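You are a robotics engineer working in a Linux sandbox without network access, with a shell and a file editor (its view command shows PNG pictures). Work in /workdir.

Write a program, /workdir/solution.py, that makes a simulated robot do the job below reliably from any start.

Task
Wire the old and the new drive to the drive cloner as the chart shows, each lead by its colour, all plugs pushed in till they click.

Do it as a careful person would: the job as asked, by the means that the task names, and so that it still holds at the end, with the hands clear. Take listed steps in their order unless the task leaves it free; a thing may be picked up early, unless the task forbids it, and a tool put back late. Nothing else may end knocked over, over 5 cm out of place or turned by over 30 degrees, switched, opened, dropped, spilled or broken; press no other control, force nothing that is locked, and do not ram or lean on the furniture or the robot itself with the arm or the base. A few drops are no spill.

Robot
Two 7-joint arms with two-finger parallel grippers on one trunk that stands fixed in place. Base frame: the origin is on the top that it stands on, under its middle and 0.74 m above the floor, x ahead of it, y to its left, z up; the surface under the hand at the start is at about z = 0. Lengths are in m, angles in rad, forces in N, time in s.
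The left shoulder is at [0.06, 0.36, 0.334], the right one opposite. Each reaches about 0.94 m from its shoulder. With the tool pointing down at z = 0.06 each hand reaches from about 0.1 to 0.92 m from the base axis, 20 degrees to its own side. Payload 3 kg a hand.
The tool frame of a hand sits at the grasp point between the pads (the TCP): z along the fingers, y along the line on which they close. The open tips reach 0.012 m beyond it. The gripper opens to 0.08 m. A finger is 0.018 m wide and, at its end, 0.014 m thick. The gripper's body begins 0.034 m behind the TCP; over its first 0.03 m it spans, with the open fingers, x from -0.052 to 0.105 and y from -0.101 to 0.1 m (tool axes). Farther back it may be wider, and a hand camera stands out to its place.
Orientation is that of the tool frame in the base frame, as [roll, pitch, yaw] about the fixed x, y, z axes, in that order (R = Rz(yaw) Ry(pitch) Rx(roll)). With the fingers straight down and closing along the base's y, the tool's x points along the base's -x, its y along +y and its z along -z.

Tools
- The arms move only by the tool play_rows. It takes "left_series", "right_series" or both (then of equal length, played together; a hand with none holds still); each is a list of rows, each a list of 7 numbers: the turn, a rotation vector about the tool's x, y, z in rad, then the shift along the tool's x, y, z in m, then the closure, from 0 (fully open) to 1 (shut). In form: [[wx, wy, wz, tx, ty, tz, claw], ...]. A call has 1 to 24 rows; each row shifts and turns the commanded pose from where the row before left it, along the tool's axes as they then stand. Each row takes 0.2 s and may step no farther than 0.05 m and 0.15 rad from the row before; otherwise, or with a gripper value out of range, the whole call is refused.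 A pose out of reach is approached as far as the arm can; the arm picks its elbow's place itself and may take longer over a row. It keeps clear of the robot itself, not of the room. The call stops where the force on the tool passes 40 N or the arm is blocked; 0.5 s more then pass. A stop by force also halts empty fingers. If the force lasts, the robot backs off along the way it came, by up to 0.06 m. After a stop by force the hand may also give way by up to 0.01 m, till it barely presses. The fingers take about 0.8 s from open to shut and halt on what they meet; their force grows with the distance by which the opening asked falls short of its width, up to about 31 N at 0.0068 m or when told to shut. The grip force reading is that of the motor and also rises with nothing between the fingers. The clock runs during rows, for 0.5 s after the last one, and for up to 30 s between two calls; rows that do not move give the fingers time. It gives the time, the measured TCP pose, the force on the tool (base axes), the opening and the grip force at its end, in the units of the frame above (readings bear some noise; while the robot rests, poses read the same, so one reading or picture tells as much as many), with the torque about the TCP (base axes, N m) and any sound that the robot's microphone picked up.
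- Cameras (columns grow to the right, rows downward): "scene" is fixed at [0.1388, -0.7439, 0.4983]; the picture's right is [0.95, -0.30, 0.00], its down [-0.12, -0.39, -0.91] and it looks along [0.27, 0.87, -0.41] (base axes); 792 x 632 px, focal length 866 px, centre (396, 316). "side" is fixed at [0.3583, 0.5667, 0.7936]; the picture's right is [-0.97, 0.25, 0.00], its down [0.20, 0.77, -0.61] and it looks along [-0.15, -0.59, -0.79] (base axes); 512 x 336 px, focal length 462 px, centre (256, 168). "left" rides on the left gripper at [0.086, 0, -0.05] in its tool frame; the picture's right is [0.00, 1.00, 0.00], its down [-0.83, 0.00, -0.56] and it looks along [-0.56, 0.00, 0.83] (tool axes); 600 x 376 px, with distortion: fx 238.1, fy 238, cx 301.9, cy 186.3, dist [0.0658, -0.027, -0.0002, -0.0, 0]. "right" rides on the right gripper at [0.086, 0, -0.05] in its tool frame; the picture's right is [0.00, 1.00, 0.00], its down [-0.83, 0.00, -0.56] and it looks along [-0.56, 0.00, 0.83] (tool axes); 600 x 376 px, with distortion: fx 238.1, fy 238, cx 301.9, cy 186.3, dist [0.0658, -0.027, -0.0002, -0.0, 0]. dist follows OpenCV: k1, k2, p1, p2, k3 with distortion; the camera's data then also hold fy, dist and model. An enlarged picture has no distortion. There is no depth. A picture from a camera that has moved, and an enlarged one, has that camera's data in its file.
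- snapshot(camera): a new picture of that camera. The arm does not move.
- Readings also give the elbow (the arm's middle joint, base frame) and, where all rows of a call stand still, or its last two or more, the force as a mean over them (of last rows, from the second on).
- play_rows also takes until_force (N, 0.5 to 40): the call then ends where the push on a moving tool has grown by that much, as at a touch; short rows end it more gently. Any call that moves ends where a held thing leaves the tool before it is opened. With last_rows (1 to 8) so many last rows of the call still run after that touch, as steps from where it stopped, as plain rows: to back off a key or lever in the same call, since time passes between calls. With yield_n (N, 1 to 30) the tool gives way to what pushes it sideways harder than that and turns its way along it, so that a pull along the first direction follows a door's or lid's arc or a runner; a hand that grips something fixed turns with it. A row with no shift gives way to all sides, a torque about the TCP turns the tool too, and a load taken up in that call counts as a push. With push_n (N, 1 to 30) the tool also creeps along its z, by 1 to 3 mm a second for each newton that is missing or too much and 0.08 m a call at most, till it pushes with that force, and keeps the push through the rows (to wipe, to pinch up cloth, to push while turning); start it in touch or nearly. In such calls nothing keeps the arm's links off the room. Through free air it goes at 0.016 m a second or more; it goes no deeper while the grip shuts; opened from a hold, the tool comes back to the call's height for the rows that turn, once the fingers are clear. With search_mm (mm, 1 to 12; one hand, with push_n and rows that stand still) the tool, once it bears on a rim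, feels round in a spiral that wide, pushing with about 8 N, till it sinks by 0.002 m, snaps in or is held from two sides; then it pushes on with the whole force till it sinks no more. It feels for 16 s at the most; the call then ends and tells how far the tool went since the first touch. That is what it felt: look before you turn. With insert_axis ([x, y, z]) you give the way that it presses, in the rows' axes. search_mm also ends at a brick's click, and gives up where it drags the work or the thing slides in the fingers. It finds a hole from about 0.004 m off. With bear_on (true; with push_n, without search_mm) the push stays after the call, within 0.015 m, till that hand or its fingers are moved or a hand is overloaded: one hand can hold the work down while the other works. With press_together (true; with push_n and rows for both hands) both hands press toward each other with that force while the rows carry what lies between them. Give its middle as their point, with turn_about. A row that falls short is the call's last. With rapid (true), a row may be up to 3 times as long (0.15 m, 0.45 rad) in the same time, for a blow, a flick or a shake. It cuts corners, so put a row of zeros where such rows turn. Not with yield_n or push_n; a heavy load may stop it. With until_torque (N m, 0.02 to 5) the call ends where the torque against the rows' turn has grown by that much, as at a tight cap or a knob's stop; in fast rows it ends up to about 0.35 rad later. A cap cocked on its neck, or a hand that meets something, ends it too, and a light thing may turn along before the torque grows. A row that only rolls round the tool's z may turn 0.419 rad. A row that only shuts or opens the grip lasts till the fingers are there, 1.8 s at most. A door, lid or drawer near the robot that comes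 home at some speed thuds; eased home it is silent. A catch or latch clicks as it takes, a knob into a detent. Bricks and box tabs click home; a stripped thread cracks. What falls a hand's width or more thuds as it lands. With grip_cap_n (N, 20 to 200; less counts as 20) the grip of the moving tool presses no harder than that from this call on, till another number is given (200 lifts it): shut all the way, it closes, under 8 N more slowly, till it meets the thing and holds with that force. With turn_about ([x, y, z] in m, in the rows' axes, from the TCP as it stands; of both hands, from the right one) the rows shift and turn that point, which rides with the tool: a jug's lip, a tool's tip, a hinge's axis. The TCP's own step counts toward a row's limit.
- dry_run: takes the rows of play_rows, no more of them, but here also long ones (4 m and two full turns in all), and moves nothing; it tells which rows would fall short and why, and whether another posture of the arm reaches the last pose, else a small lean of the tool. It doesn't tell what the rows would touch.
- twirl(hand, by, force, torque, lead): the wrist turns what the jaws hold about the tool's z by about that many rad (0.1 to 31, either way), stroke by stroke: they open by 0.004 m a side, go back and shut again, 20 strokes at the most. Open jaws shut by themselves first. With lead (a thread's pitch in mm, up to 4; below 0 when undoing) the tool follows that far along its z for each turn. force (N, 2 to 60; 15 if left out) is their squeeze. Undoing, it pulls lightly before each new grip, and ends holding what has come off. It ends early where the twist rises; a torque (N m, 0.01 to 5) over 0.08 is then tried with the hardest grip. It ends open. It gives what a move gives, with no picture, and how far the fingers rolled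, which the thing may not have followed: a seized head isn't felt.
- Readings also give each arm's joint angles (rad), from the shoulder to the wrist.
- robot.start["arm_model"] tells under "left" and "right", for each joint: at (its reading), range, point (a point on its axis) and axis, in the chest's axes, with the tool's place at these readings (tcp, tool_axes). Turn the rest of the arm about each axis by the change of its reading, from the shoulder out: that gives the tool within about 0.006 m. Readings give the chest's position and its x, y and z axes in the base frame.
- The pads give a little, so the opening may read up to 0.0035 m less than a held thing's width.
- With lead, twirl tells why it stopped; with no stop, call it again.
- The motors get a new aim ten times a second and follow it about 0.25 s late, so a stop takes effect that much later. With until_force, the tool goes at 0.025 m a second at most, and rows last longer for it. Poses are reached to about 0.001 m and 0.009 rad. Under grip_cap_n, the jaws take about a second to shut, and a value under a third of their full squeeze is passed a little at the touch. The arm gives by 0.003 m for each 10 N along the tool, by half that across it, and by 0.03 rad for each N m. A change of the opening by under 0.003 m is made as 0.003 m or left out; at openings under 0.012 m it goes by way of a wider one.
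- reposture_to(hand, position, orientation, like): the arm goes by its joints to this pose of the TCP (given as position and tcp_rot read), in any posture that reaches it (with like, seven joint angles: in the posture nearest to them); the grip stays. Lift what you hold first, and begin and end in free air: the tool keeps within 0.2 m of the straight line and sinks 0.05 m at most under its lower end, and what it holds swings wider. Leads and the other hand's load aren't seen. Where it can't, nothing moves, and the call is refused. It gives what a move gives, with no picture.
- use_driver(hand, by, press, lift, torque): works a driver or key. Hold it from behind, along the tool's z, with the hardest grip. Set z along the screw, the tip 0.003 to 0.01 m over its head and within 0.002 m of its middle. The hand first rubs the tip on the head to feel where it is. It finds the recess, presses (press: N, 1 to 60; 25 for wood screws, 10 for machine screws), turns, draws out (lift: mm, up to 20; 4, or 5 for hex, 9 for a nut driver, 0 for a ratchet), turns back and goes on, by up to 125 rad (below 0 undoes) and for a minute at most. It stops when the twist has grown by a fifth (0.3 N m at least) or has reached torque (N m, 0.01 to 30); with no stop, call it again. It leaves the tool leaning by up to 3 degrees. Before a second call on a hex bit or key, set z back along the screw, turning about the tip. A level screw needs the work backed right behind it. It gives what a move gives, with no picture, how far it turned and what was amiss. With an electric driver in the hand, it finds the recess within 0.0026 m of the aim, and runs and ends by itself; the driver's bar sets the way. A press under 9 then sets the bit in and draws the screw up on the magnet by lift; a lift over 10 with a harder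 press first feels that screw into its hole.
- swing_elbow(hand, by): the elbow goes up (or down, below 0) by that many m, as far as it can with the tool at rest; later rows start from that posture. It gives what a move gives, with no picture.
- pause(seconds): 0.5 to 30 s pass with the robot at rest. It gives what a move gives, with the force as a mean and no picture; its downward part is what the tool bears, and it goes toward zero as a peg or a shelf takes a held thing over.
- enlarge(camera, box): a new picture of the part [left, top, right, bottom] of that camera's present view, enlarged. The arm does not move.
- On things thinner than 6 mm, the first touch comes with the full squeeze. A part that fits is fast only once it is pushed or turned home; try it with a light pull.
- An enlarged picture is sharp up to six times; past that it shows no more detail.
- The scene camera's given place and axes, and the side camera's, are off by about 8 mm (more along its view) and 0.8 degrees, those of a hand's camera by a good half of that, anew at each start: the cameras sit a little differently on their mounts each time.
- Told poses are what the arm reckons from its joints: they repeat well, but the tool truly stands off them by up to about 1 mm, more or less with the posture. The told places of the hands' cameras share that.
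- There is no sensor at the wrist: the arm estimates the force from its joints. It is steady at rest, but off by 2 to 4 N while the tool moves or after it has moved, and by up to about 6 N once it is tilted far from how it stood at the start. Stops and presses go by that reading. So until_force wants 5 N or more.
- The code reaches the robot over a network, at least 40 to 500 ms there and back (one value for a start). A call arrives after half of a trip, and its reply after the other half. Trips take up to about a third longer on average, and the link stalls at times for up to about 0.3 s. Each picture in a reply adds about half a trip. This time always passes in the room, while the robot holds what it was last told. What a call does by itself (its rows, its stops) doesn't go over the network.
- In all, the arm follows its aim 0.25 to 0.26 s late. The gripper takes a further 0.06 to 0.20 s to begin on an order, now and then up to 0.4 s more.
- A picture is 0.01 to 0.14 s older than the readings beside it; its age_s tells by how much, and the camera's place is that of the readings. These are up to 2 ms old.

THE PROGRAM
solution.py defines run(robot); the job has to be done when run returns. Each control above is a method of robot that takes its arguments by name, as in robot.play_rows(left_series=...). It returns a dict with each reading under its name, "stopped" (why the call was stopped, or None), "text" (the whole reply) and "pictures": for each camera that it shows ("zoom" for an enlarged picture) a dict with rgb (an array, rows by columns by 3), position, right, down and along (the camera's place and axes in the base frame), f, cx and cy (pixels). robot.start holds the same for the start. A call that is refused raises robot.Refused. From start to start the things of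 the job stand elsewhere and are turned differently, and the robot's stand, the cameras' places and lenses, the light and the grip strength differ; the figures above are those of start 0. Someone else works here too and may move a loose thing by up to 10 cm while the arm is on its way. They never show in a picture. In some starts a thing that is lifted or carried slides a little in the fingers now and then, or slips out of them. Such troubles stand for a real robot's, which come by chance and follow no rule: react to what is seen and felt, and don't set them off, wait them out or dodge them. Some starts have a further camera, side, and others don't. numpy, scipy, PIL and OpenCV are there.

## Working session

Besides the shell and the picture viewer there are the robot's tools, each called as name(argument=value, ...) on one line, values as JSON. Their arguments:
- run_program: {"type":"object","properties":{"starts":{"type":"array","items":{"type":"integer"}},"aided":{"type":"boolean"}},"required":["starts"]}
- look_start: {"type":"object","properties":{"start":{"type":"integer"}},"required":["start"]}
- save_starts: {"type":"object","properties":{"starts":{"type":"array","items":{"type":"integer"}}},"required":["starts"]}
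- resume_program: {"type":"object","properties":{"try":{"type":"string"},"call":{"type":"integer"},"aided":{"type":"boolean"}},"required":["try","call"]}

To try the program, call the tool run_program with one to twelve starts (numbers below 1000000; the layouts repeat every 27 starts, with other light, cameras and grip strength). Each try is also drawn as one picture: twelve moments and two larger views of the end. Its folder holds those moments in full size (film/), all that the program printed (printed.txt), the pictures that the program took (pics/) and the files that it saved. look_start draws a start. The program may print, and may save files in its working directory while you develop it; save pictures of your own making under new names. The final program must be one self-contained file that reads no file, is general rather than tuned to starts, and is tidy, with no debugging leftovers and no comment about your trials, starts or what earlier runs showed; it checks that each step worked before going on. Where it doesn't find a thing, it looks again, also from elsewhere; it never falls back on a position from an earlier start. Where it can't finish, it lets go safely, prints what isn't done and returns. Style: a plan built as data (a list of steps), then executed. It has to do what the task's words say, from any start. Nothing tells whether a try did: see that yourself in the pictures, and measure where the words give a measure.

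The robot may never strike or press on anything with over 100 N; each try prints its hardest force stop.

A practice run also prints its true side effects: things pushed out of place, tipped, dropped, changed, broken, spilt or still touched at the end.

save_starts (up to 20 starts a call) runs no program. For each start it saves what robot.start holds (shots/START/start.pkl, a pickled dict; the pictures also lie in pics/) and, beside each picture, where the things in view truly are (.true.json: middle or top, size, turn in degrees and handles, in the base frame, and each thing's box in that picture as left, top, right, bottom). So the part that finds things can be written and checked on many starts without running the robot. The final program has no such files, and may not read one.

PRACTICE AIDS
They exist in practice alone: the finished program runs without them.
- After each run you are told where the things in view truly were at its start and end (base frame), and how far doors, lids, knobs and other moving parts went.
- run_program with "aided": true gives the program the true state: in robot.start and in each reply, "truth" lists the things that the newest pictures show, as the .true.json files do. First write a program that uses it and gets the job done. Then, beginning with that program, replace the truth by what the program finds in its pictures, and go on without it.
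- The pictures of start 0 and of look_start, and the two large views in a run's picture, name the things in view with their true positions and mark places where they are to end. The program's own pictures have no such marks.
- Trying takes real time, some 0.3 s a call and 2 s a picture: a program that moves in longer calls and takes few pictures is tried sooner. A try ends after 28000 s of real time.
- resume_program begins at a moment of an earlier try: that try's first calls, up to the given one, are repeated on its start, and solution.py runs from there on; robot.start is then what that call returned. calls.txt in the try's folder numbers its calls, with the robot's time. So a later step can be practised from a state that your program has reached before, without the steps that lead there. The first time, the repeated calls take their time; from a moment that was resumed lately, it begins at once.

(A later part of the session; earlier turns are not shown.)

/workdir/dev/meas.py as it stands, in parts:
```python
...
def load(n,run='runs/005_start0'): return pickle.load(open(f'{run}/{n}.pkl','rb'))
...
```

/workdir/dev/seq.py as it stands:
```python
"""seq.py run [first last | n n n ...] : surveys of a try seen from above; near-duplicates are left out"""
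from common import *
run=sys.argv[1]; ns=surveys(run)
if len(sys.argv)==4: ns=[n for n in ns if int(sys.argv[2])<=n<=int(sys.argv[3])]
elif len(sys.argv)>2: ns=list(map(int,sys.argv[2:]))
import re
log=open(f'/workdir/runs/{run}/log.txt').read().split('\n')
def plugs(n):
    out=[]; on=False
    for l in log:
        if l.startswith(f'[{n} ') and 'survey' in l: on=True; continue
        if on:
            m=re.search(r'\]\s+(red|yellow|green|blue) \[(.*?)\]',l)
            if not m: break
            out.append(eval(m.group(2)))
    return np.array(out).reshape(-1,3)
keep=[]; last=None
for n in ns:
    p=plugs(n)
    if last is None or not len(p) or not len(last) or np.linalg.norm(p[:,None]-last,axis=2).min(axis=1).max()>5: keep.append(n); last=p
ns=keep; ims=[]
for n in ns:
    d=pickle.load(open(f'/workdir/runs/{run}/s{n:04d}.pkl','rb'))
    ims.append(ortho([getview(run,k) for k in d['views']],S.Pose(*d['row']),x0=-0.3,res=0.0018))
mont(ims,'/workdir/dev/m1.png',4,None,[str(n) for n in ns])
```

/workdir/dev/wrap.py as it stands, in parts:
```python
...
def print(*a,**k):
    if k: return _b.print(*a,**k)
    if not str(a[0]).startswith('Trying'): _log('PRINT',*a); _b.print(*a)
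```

View /workdir/dev/m1.png

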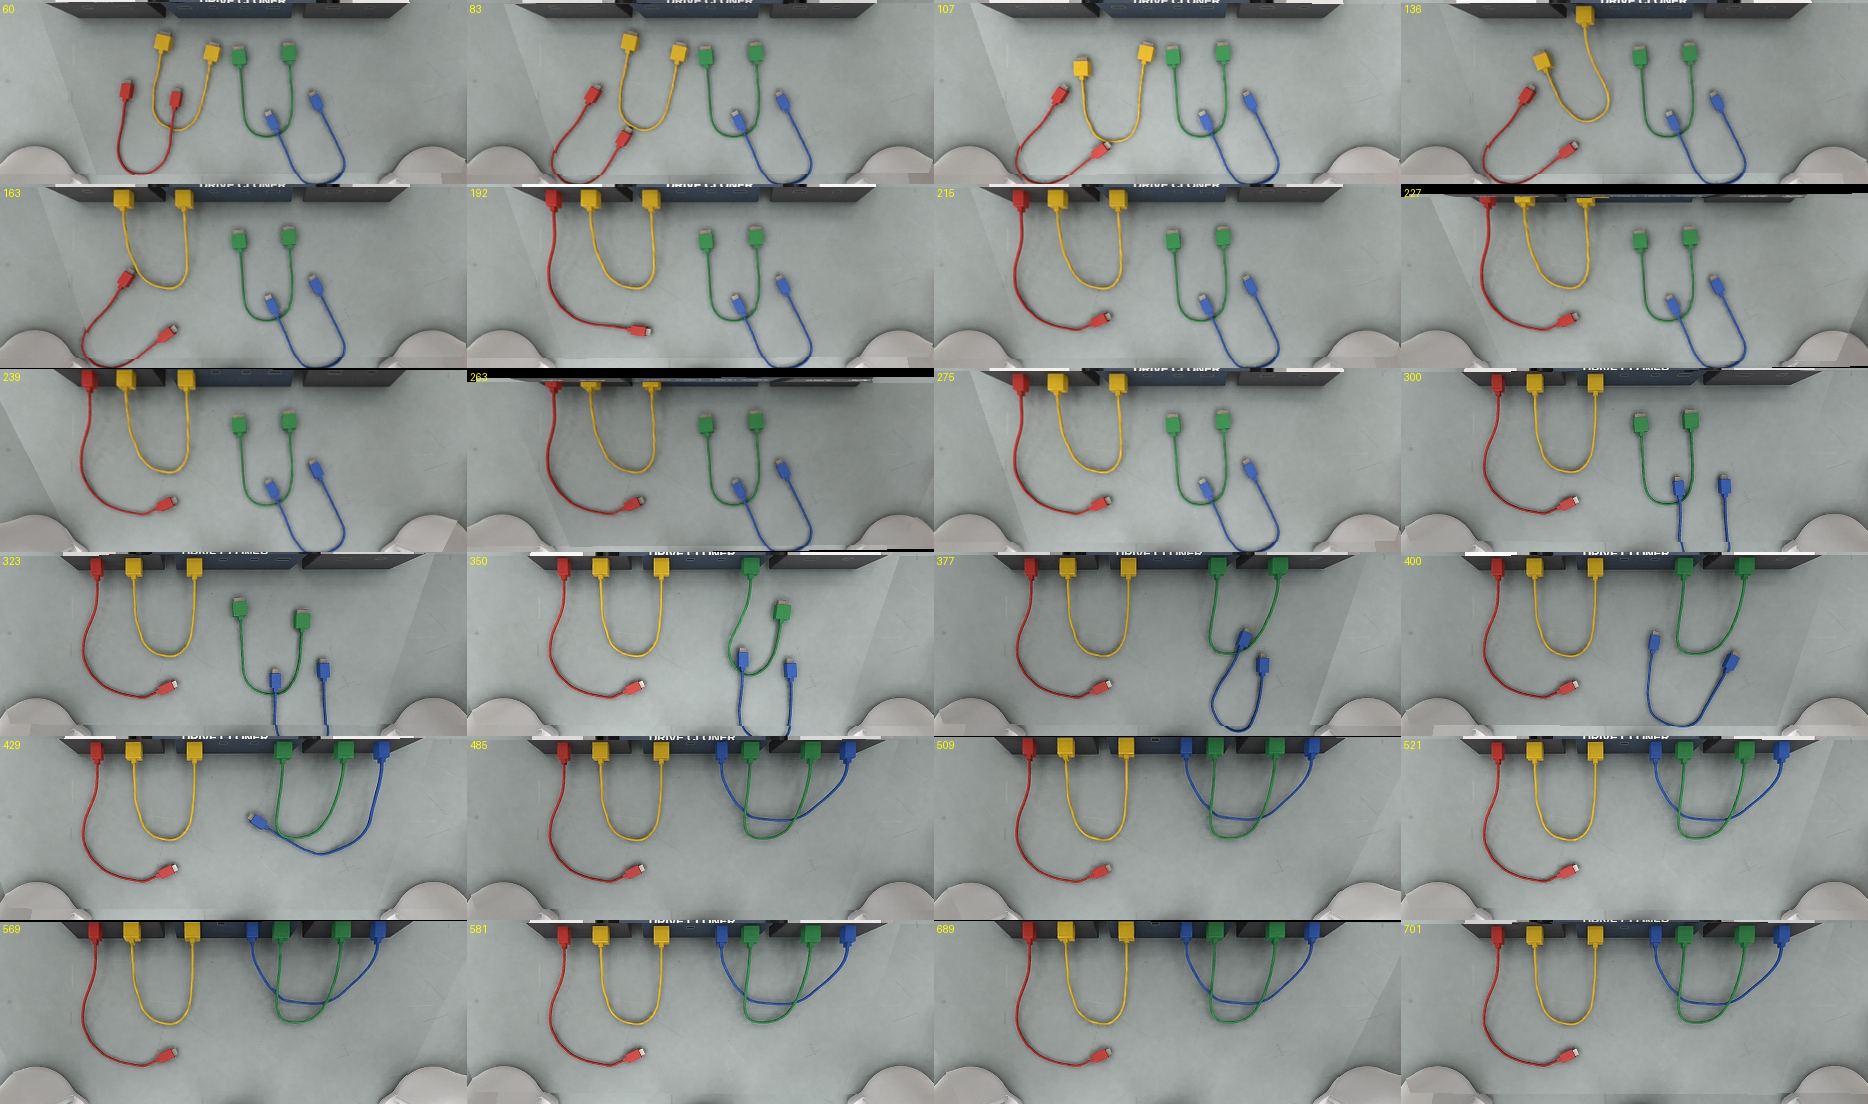

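```bash
cd /workdir && python - <<'E'
import pickle,numpy as np
s=pickle.load(open('shots/0/start.pkl','rb'))
for side in ('left','right'):
    m=s['arm_model'][side]
    print(side, m.keys() if isinstance(m,dict) else type(m))
    print(m)
E
for s in 0 13 20; do echo "=== $s"; grep -v '\]        ' runs/015_start$s/log.txt | cut -c1-170 | grep -E 'SETBACK|####|DRAW|drawn|PLUG|pushed False|force|pop|PRINT|take' | sed 's/pitch.*tool/tool/' ; done
```

```text
left dict_keys(['at', 'range', 'point', 'axis', 'slides', 'tcp', 'tool_axes'])
{'at': [0.25604, -0.08849, 0.12671, 2.29284, 0.01414, 0.93637, 0.3735], 'range': [[-2.86234, 2.86234], [-1.72788, 1.72788], [-2.86234, 2.86234], [0.10472, 3.03687], [-2.86234, 2.86234], [-0.57596, 3.12414], [-3.64774, 2.07694]], 'point': [[0.06, 0.36, 0.0], [0.06, 0.36, 0.0], [0.033, 0.3671, 0.3148], [0.1092, 0.3363, 0.322], [0.4422, 0.2044, 0.1609], [0.4422, 0.2044, 0.1609], [0.5242, 0.1722, 0.0539]], 'axis': [[0.0, 0.0, -1.0], [0.2533, 0.9674, 0.0], [0.0855, -0.0224, -0.9961], [0.373, 0.9278, 0.0112], [-0.7498, 0.2943, 0.5926], [0.3652, 0.9309, -0.0002], [-0.0001, 0.0003, 1.0]], 'slides': [False, False, False, False, False, False, False], 'tcp': [0.5242, 0.1722, -0.0461], 'tool_axes': [[-1.0, 0.0003, -0.0001], [0.0003, 1.0, -0.0003], [0.0001, -0.0003, -1.0]]}
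right dict_keys(['at', 'range', 'point', 'axis', 'slides', 'tcp', 'tool_axes'])
{'at': [0.26215, -0.20839, 0.11659, 2.34241, 0.0281, 1.00601, 0.36041], 'range': [[-2.86234, 2.86234], [-1.72788, 1.72788], [-2.86234, 2.86234], [0.10472, 3.03687], [-2.86234, 2.86234], [-0.57596, 3.12414], [-3.64774, 2.07694]], 'point': [[0.06, -0.36, 0.0], [0.06, -0.36, 0.0], [-0.0031, -0.3769, 0.3092], [0.0718, -0.3469, 0.3262], [0.4158, -0.2145, 0.1904], [0.4158, -0.2145, 0.1904], [0.4981, -0.1834, 0.0834]], 'axis': [[0.0, 0.0, 1.0], [-0.2592, 0.9658, 0.0], [-0.1998, -0.0536, 0.9784], [-0.3673, 0.9298, -0.0241], [0.7904, 0.2984, -0.535], [-0.3534, 0.9355, -0.0003], [0.0003, -0.0002, -1.0]], 'slides': [False, False, False, False, False, False, False], 'tcp': [0.4982, -0.1835, -0.0166], 'tool_axes': [[-1.0, -0.0008, -0.0003], [-0.0008, 1.0, -0.0002], [0.0003, -0.0002, -1.0]]}
=== 0
[61 t=88] #### order ['yellow', 'blue', 'green', 'red'] yellow
[61 t=88] DRAW [('green', 0), ('red', 1)] True
[61 t=88] take right red [295.0, 169.6, 5.6] yaw 16 tool [292.1, 168.8, 14.3] yaw 16 lean 5 clash 0.0 cost 0.0 slack 0.000 strain 0.000
[71 t=115]   drawn True [181.9, 168.2, 95.0] yaw -0 lean 5
[84 t=132] DRAW [('green', 0)] True
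[84 t=132] take right green [334.0, 56.0, 5.7] yaw -21 tool [296.6, 70.1, 12.5] yaw -20 lean -0 clash 0.0 cost 0.8 slack 0.020 strain 0.000
[94 t=160]   drawn True [185.8, 60.3, 95.2] yaw -10 lean -0
[107 t=177] DRAW [('yellow', 1)] False
[107 t=177] take right yellow [261.8, 28.7, 5.5] yaw 4 tool [207.2, 24.1, 12.5] yaw 20 lean -0 clash 0.0 cost 1.4 slack 0.035 strain 0.000
[117 t=202]   drawn True [167.4, 4.1, 95.0] yaw 15 lean -0
[130 t=220] PLUG into 1
[130 t=220] take right yellow [257.6, 119.3, 5.9] yaw 11 tool [254.6, 118.8, 14.4] yaw 11 lean 4 clash 0.0 cost 0.0 slack 0.000 strain 0.000
[159 t=278] PLUG into 2
[159 t=278] take left yellow [245.0, 17.2, 7.5] yaw -47 tool [242.9, 19.4, 16.1] yaw -47 lean 2 clash 0.0 cost 0.0 slack 0.000 strain 0.000
[186 t=331] #### order ['yellow', 'blue', 'green', 'red'] blue
[186 t=331] PLUG into 4
[186 t=331] take left blue [269.1, -84.2, 5.6] yaw -17 tool [266.3, -83.3, 14.3] yaw -17 lean 5 clash 0.0 cost 0.0 slack 0.000 strain 0.000
[213 t=379] PLUG into 7
[213 t=379] take left blue [247.2, -170.2, 6.5] yaw -48 tool [245.2, -168.0, 15.0] yaw -48 lean 4 clash 0.0 cost 0.0 slack 0.000 strain 0.000
[240 t=428] #### order ['yellow', 'blue', 'green', 'red'] green
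[240 t=428] DRAW [('green', 0)] False
[240 t=428] take left green [232.3, 65.1, 5.3] yaw 0 tool [202.4, 65.0, 12.5] yaw 1 lean -0 clash 0.0 cost 0.6 slack 0.010 strain 0.000
[251 t=452]   drawn True [192.1, 26.0, 95.0] yaw 0 lean 0
[264 t=470] PLUG into 6
[264 t=470] take left green [258.4, -17.3, 5.8] yaw 18 tool [251.7, -19.4, 14.3] yaw 18 lean 5 clash 0.0 cost 0.2 slack 0.000 strain 0.000
[295 t=531] PLUG into 5
[295 t=531] take right green [237.9, 24.0, 5.8] yaw 67 tool [236.7, 21.2, 14.3] yaw 67 lean 4 clash 0.0 cost 0.0 slack 0.000 strain 0.000
[324 t=584] #### order ['yellow', 'blue', 'green', 'red'] red
[324 t=584] PLUG into 0
[324 t=584] take right red [263.3, 254.7, 5.6] yaw -15 tool [260.4, 255.4, 14.3] yaw -15 lean 5 clash 0.0 cost 0.0 slack 0.000 strain 0.000
[352 t=634] PLUG into 3
[352 t=634] take right red [197.8, 143.8, 5.5] yaw -54 tool [196.0, 146.2, 14.3] yaw -39 lean 8 clash 0.2 cost 0.7 slack 0.000 strain 0.014
[400 t=728] PRINT All plugs are in.
=== 13
[59 t=65] #### order ['yellow', 'blue', 'green', 'red'] yellow
[59 t=65] DRAW [('green', 0), ('red', 1)] True
[59 t=65] take right red [379.9, 231.5, 5.8] yaw -6 tool [350.1, 234.7, 12.5] yaw -6 lean -0 clash 0.0 cost 0.6 slack 0.010 strain 0.000
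[69 t=89]   drawn True [239.6, 234.3, 95.1] yaw -0 lean 0
[82 t=102] DRAW [('green', 0), ('red', 1)] True
[82 t=102] take right green [317.6, 108.1, 5.8] yaw 1 tool [314.7, 108.1, 17.0] yaw 1 lean 4 clash 0.0 cost 0.3 slack 0.000 strain 0.000
[92 t=122]   drawn True [294.6, 88.9, 95.3] yaw -0 lean 3
[105 t=136] DRAW [('red', 1)] True
[105 t=136]   drawn False [443.4, -169.9, 224.5] yaw -0 lean -43
[105 t=136] DRAW [('yellow', 0), ('yellow', 1)] False
[105 t=136] take right yellow [387.6, 114.9, 6.0] yaw 3 tool [347.9, 116.2, 12.5] yaw -18 lean -0 clash 0.0 cost 0.8 slack 0.020 strain 0.000
[115 t=160]   drawn True [277.6, 156.0, 94.5] yaw -19 lean -0
[128 t=174] DRAW [('yellow', 1)] False
[128 t=174] take right yellow [376.6, 28.2, 6.0] yaw -8 tool [346.8, 31.7, 12.5] yaw -2 lean -0 clash 0.0 cost 0.6 slack 0.010 strain 0.000
[138 t=196]   drawn True [326.2, 111.0, 94.2] yaw 2 lean 0
[151 t=210] PLUG into 1
[151 t=210] take right yellow [322.6, 163.9, 5.5] yaw -8 tool [319.7, 164.3, 14.3] yaw -8 lean 4 clash 0.0 cost 0.0 slack 0.000 strain 0.000
[178 t=251] PLUG into 2
[178 t=251] take right yellow [357.6, 111.9, 5.7] yaw -13 tool [354.7, 112.6, 14.3] yaw -13 lean 4 clash 0.0 cost 0.0 slack 0.000 strain 0.000
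[208 t=292] #### order ['yellow', 'blue', 'green', 'red'] blue
[208 t=292] PLUG into 4
[208 t=292] take right blue [282.6, -27.4, 5.8] yaw -32 tool [280.1, -25.8, 14.3] yaw -32 lean 5 clash 0.0 cost 0.0 slack 0.000 strain 0.000
[239 t=345] PLUG into 7
[239 t=345] take left blue [261.2, -116.5, 6.1] yaw -62 tool [259.8, -113.8, 14.6] yaw -62 lean 3 clash 0.0 cost 0.0 slack 0.000 strain 0.000
[267 t=387] #### order ['yellow', 'blue', 'green', 'red'] green
[267 t=387] PLUG into 6
[267 t=387] take left green [307.2, 22.2, 5.4] yaw -4 tool [300.2, 22.6, 14.3] yaw -4 lean 4 clash 0.0 cost 0.2 slack 0.000 strain 0.000
[294 t=434] PLUG into 5
[294 t=434] take left green [312.8, 75.7, 5.3] yaw 59 tool [311.3, 73.1, 14.3] yaw 59 lean 3 clash 0.0 cost 0.0 slack 0.000 strain 0.001
[324 t=479] #### order ['yellow', 'blue', 'green', 'red'] red
[324 t=479] DRAW [('red', 0), ('red', 1)] False
[326 t=486] take right red [384.5, 319.6, 5.0] yaw -18 tool [351.4, 330.8, 12.5] yaw -5 lean -0 clash 0.0 cost 0.9 slack 0.015 strain 0.000
[336 t=507]   drawn True [261.0, 280.3, 94.5] yaw 13 lean -0
[349 t=521] DRAW [('red', 1)] False
[349 t=521] take right red [271.1, 199.7, 5.2] yaw 3 tool [241.2, 197.7, 12.5] yaw 5 lean -0 clash 0.0 cost 0.6 slack 0.010 strain 0.000
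[359 t=541]   drawn True [191.1, 157.1, 94.6] yaw 2 lean -0
[372 t=555] PLUG into 3
[372 t=555] take right red [222.9, 152.2, 5.7] yaw -19 tool [220.1, 153.2, 14.3] yaw -19 lean 6 clash 0.0 cost 0.0 slack 0.000 strain 0.000
[399 t=601] PLUG into 0
[399 t=601] take right red [289.6, 269.1, 5.5] yaw 66 tool [288.3, 266.4, 14.3] yaw 66 lean 2 clash 0.0 cost 0.0 slack 0.000 strain 0.000
[447 t=665] PRINT All plugs are in.
=== 20
[60 t=76] #### order ['yellow', 'green', 'red', 'blue'] yellow
[60 t=76] PLUG into 2
[60 t=76] take right yellow [303.3, -6.1, 7.0] yaw -34 tool [300.8, -4.4, 17.0] yaw -34 lean 7 clash 0.0 cost 0.3 slack 0.000 strain 0.000
[89 t=121] PLUG into 1
[89 t=121] take right yellow [356.5, 68.9, 6.9] yaw -23 tool [351.9, 70.8, 15.5] yaw -23 lean 3 clash 0.0 cost 0.1 slack 0.000 strain 0.000
[116 t=164] #### order ['yellow', 'green', 'red', 'blue'] green
[116 t=164] DRAW [('green', 0), ('green', 1)] False
[116 t=164] take right green [394.8, -33.0, 6.5] yaw -3 tool [354.9, -30.5, 12.5] yaw -3 lean -0 clash 0.0 cost 0.8 slack 0.020 strain 0.000
[126 t=188]   drawn True [254.1, -20.4, 95.2] yaw 1 lean 0
[139 t=204] DRAW [('green', 1)] False
[139 t=204] take right green [379.9, -119.2, 5.7] yaw 8 tool [350.2, -123.3, 12.5] yaw 9 lean -0 clash 0.0 cost 0.6 slack 0.010 strain 0.000
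[151 t=227]   drawn True [289.8, -172.8, 94.5] yaw 2 lean -0
[164 t=242] PLUG into 5
[164 t=242] take right green [292.1, 0.2, 6.2] yaw 38 tool [289.7, -1.7, 14.7] yaw 38 lean 5 clash 0.0 cost 0.0 slack 0.000 strain 0.000
[177 t=275]   pushed False short [-4.3, -0.4, 2.8]
[183 t=287]   pushed False short [-4.5, -0.7, 4.6]
[186 t=290] SETBACK in plug_in the green plug has slid too far between the fingers
[203 t=318] DRAW [('green', 0)] False
[203 t=318] take right green [291.5, -1.1, 6.1] yaw 41 tool [269.0, -20.9, 12.5] yaw 41 lean -0 clash 0.0 cost 0.6 slack 0.010 strain 0.000
[208 t=330]   play right [7] -> row 8 (right hand): the force on the tool passed its limit at 40 N (the readings are from after the stop) None [268.0, -22.5, 12.7] F [-0.
[213 t=339]   drawn True [258.9, -71.8, 95.1] yaw -0 lean 0
[226 t=355] PLUG into 5
[226 t=355] take right green [294.0, -66.9, 5.9] yaw 15 tool [291.1, -67.7, 14.3] yaw 15 lean 5 clash 0.0 cost 0.0 slack 0.000 strain 0.000
[255 t=408] PLUG into 6
[255 t=408] take right green [354.4, -198.0, 5.1] yaw -6 tool [351.4, -197.7, 14.3] yaw -6 lean 5 clash 0.0 cost 0.0 slack 0.000 strain 0.000
[282 t=450] #### order ['yellow', 'green', 'red', 'blue'] red
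[282 t=450] DRAW [('red', 0)] False
[282 t=450] take right red [377.7, 273.3, 7.4] yaw -37 tool [349.8, 294.1, 12.5] yaw -8 lean -0 clash 0.0 cost 1.7 slack 0.015 strain 0.000
[294 t=475]   drawn True [269.1, 264.3, 95.0] yaw 29 lean -0
[307 t=489] DRAW [('red', 0), ('red', 1)] True
[307 t=489] take right red [328.5, 194.9, 7.2] yaw 17 tool [325.7, 194.0, 15.7] yaw 17 lean 4 clash 0.0 cost 0.0 slack 0.000 strain 0.000
[317 t=512]   drawn True [236.0, 132.5, 95.1] yaw 0 lean 4
[330 t=527] PLUG into 0
[330 t=527] take right red [294.1, 278.1, 5.0] yaw 10 tool [291.2, 277.5, 14.3] yaw 10 lean 4 clash 0.0 cost 0.0 slack 0.000 strain 0.000
[358 t=574] DRAW [('red', 1)] False
[360 t=581] take left red [255.0, 105.9, 6.0] yaw -44 tool [233.8, 127.1, 12.5] yaw -50 lean -0 clash 0.0 cost 0.6 slack 0.010 strain 0.000
[370 t=600]   drawn True [193.9, 96.6, 96.1] yaw -6 lean 0
[383 t=618] PLUG into 3
[383 t=618] take left red [216.0, 79.7, 6.2] yaw -53 tool [214.2, 82.1, 14.6] yaw -53 lean 6 clash 0.0 cost 0.0 slack 0.000 strain 0.000
[410 t=669] #### order ['yellow', 'green', 'red', 'blue'] blue
[410 t=669] DRAW [('blue', 1)] False
[412 t=678] take right blue [374.8, -373.4, 4.2] yaw 19 tool [346.2, -382.5, 12.5] yaw 17 lean -0 clash 0.0 cost 0.6 slack 0.010 strain 0.002
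[422 t=696]   drawn True [336.5, -333.0, 95.7] yaw -2 lean 0
[435 t=712] DRAW [('blue', 0), ('blue', 1)] True
[437 t=720] take left blue [346.6, -285.4, 4.5] yaw -9 tool [343.7, -285.0, 14.3] yaw -9 lean 5 clash 0.0 cost 0.0 slack 0.000 strain 0.000
[447 t=744]   drawn True [233.2, -216.1, 95.1] yaw -0 lean 5
[460 t=760] PLUG into 7
[460 t=760] take left blue [312.7, -318.3, 4.5] yaw 10 tool [309.7, -318.8, 14.3] yaw 10 lean 6 clash 0.0 cost 0.0 slack 0.000 strain 0.000
[490 t=809] PLUG into 4
[490 t=809] take left blue [247.4, -199.4, 4.9] yaw 47 tool [245.3, -201.6, 14.3] yaw 40 lean 7 clash 0.4 cost 0.7 slack 0.000 strain 0.008
[502 t=849]   pushed False short [-0.5, -0.3, 1.1]
[544 t=906] PRINT All plugs are in.
```

```bash
cd /workdir && grep -v '\]        ' runs/015_start20/log.txt | cut -c1-250 | awk -F'[[ ]' '($2>=164 && $2<=213)||($2>=490 && $2<=520)'; cd dev; python seq.py 015_start20
```

```text
[164 t=242] survey right [155, 158, 161, 164]
[164 t=242]   ways [(5, 'unease 0.000 clash 0.0', 'right'), (6, 'unease 0.011 clash 0.0', 'right')] awkward []
[164 t=242] PLUG into 5
[164 t=242] take right green [292.1, 0.2, 6.2] yaw 38 pitch 1 roll -4 m0.98 tool [289.7, -1.7, 14.7] yaw 38 lean 5 clash 0.0 cost 0.0 slack 0.000 strain 0.000
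[167 t=249]   fit 167 green [291.3, -0.7, 5.5] yaw 39 pitch 1 roll 0 m1.00 moved [-1.2, -0.2, -0.7]
[170 t=254]   took w 0.024 [289.3, -2.3, 15.8] yaw 39 lean 5 [0.997, 0.417, -0.052, 2.621, -0.351, 0.023, 0.623]
[173 t=265]   fit 173 green [382.4, -121.2, 36.2] yaw -0 pitch -2 roll 0 m1.00 moved [-0.6, 0.0, -0.7]
[173 t=265]   hold [-1.0, 0.0, 11.1] pitch -6.3 rim [0.0, -0.3, 0.0]
[176 t=274]   play right [28, 4] -> row 5 (right hand): SANK None [395.7, -121.9, 50.2] F [-0.9, -0.3, 1.5] w 0.024 [[0.0029, -0.0005, 0.0022]]
[177 t=275]   play right [12] -> row 4 (right hand): TOUCH None [395.8, -121.9, 50.3] F [-0.7, 0.5, -0.2] w 0.024 []
[177 t=275]   pushed False short [-4.3, -0.4, 2.8]
[180 t=278]   fit 180 green [382.9, -121.3, 35.9] yaw -0 pitch -7 roll 1 m0.98 moved [-0.3, 0.1, -0.4]
[180 t=278]   hold [-0.6, 0.1, 11.5] pitch -13.6 rim [-0.0, -0.3, -0.2]
[182 t=286]   play right [28, 4] -> row 5 (right hand): SANK None [394.6, -122.3, 52.0] F [-1.0, -0.2, 1.0] w 0.024 [[0.0026, -0.0003, 0.0041]]
[183 t=287]   play right [12] -> row 4 (right hand): TOUCH None [394.5, -122.3, 52.1] F [-0.3, 1.2, -1.0] w 0.024 []
[183 t=287]   pushed False short [-4.5, -0.7, 4.6]
[186 t=290]   fit 186 green [381.2, -120.9, 35.9] yaw 0 pitch -8 roll 1 m0.94 moved [-1.2, -0.1, -0.3]
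[186 t=290]   hold [0.6, -0.0, 11.5] pitch -22.2 rim [-0.0, -0.4, -0.1]
[186 t=290] SETBACK in plug_in the green plug has slid too far between the fingers
[188 t=301]   play right [7] -> row 10 (right hand): TOUCH None [289.3, -2.4, 20.3] F [0.3, -1.2, 1.0] w 0.024 []
[190 t=304] == connect green 1 attempt 1
[203 t=318] survey right [194, 197, 200, 203]
[203 t=318]   ways [(5, 'unease 0.000 clash 3.0', 'right'), (6, 'unease 0.008 clash 0.0', 'right')] awkward [0]
[203 t=318] DRAW [('green', 0)] False
[203 t=318] take right green [291.5, -1.1, 6.1] yaw 41 pitch 1 roll -3 m0.99 tool [269.0, -20.9, 12.5] yaw 41 lean -0 clash 0.0 cost 0.6 slack 0.010 strain 0.000
[206 t=326]   fit 206 green [290.6, -1.7, 5.7] yaw 41 pitch 1 roll 0 m1.00 moved [-1.1, 0.2, -0.4]
[208 t=330]   play right [7] -> row 8 (right hand): the force on the tool passed its limit at 40 N (the readings are from after the stop) None [268.0, -22.5, 12.7] F [-0.3, -0.7, 1.5] w 0.0156 []
[209 t=332]   took w 0.0027 [268.1, -22.5, 12.7] yaw 41 lean -0 [0.935, 0.386, 0.04, 2.669, -0.19, 0.094, 0.445]
[213 t=339]   drawn True [258.9, -71.8, 95.1] yaw -0 lean 0
[490 t=809] survey left [481, 484, 487, 490]
[490 t=809]   ways [(4, 'unease 0.000 clash 0.4', 'left')] awkward []
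[490 t=809] PLUG into 4
[490 t=809] take left blue [247.4, -199.4, 4.9] yaw 47 pitch 3 roll 1 m0.92 tool [245.3, -201.6, 14.3] yaw 40 lean 7 clash 0.4 cost 0.7 slack 0.000 strain 0.008
[493 t=817]   fit 493 blue [247.7, -200.1, 4.7] yaw 46 pitch 0 roll 0 m1.00 moved [-0.3, -0.6, -0.2]
[496 t=823]   took w 0.0162 [245.2, -202.5, 14.8] yaw 39 lean 7 [1.587, 0.716, -0.307, 1.974, 0.194, 0.541, 1.857]
[499 t=834]   fit 499 blue [382.8, -75.1, 35.4] yaw -0 pitch -1 roll -0 m1.00 moved [0.4, -0.1, -0.2]
[499 t=834]   hold [-2.7, -0.1, 10.7] pitch -6.9 rim None
[501 t=848]   play left [28, 4] -> row 5 (left hand): SANK None [397.6, -75.2, 47.6] F [0.8, -1.3, -1.7] w 0.0162 [[0.0052, -0.0003, 0.0005]]
[502 t=849]   play left [12] -> row 4 (left hand): TOUCH None [397.6, -75.2, 47.6] F [0.3, -0.5, -0.4] w 0.0162 []
[502 t=849]   pushed False short [-0.5, -0.3, 1.1]
[505 t=852]   fit 505 blue [383.1, -74.4, 35.3] yaw -1 pitch -4 roll -1 m1.00 moved [0.7, 0.0, -0.5]
[505 t=852]   hold [-3.3, -0.1, 11.3] pitch -10.6 rim None
[509 t=862]   play left [28, 4] -> row 5 (left hand): SANK snap [397.7, -75.3, 47.2] F [0.2, 0.1, 0.0] w 0.0162 [[0.0067, 0.0004, 0.0003]]
[509 t=862]   pushed True short [1.0, -0.5, 0.5]
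[512 t=865]   fit 512 blue [402.1, -75.3, 36.2] yaw 0 pitch -3 roll -1 m0.93 moved [0.6, -0.5, 0.2]
[516 t=870]   fit 516 red [401.7, 180.1, 36.3] yaw 1 pitch 1 roll -0 m1.00 moved [0.0, -0.1, 0.2]
[520 t=874]   fit 520 yellow [401.1, 120.4, 36.3] yaw 0 pitch -2 roll -1 m1.00 moved [-0.5, 0.2, 0.3]
```

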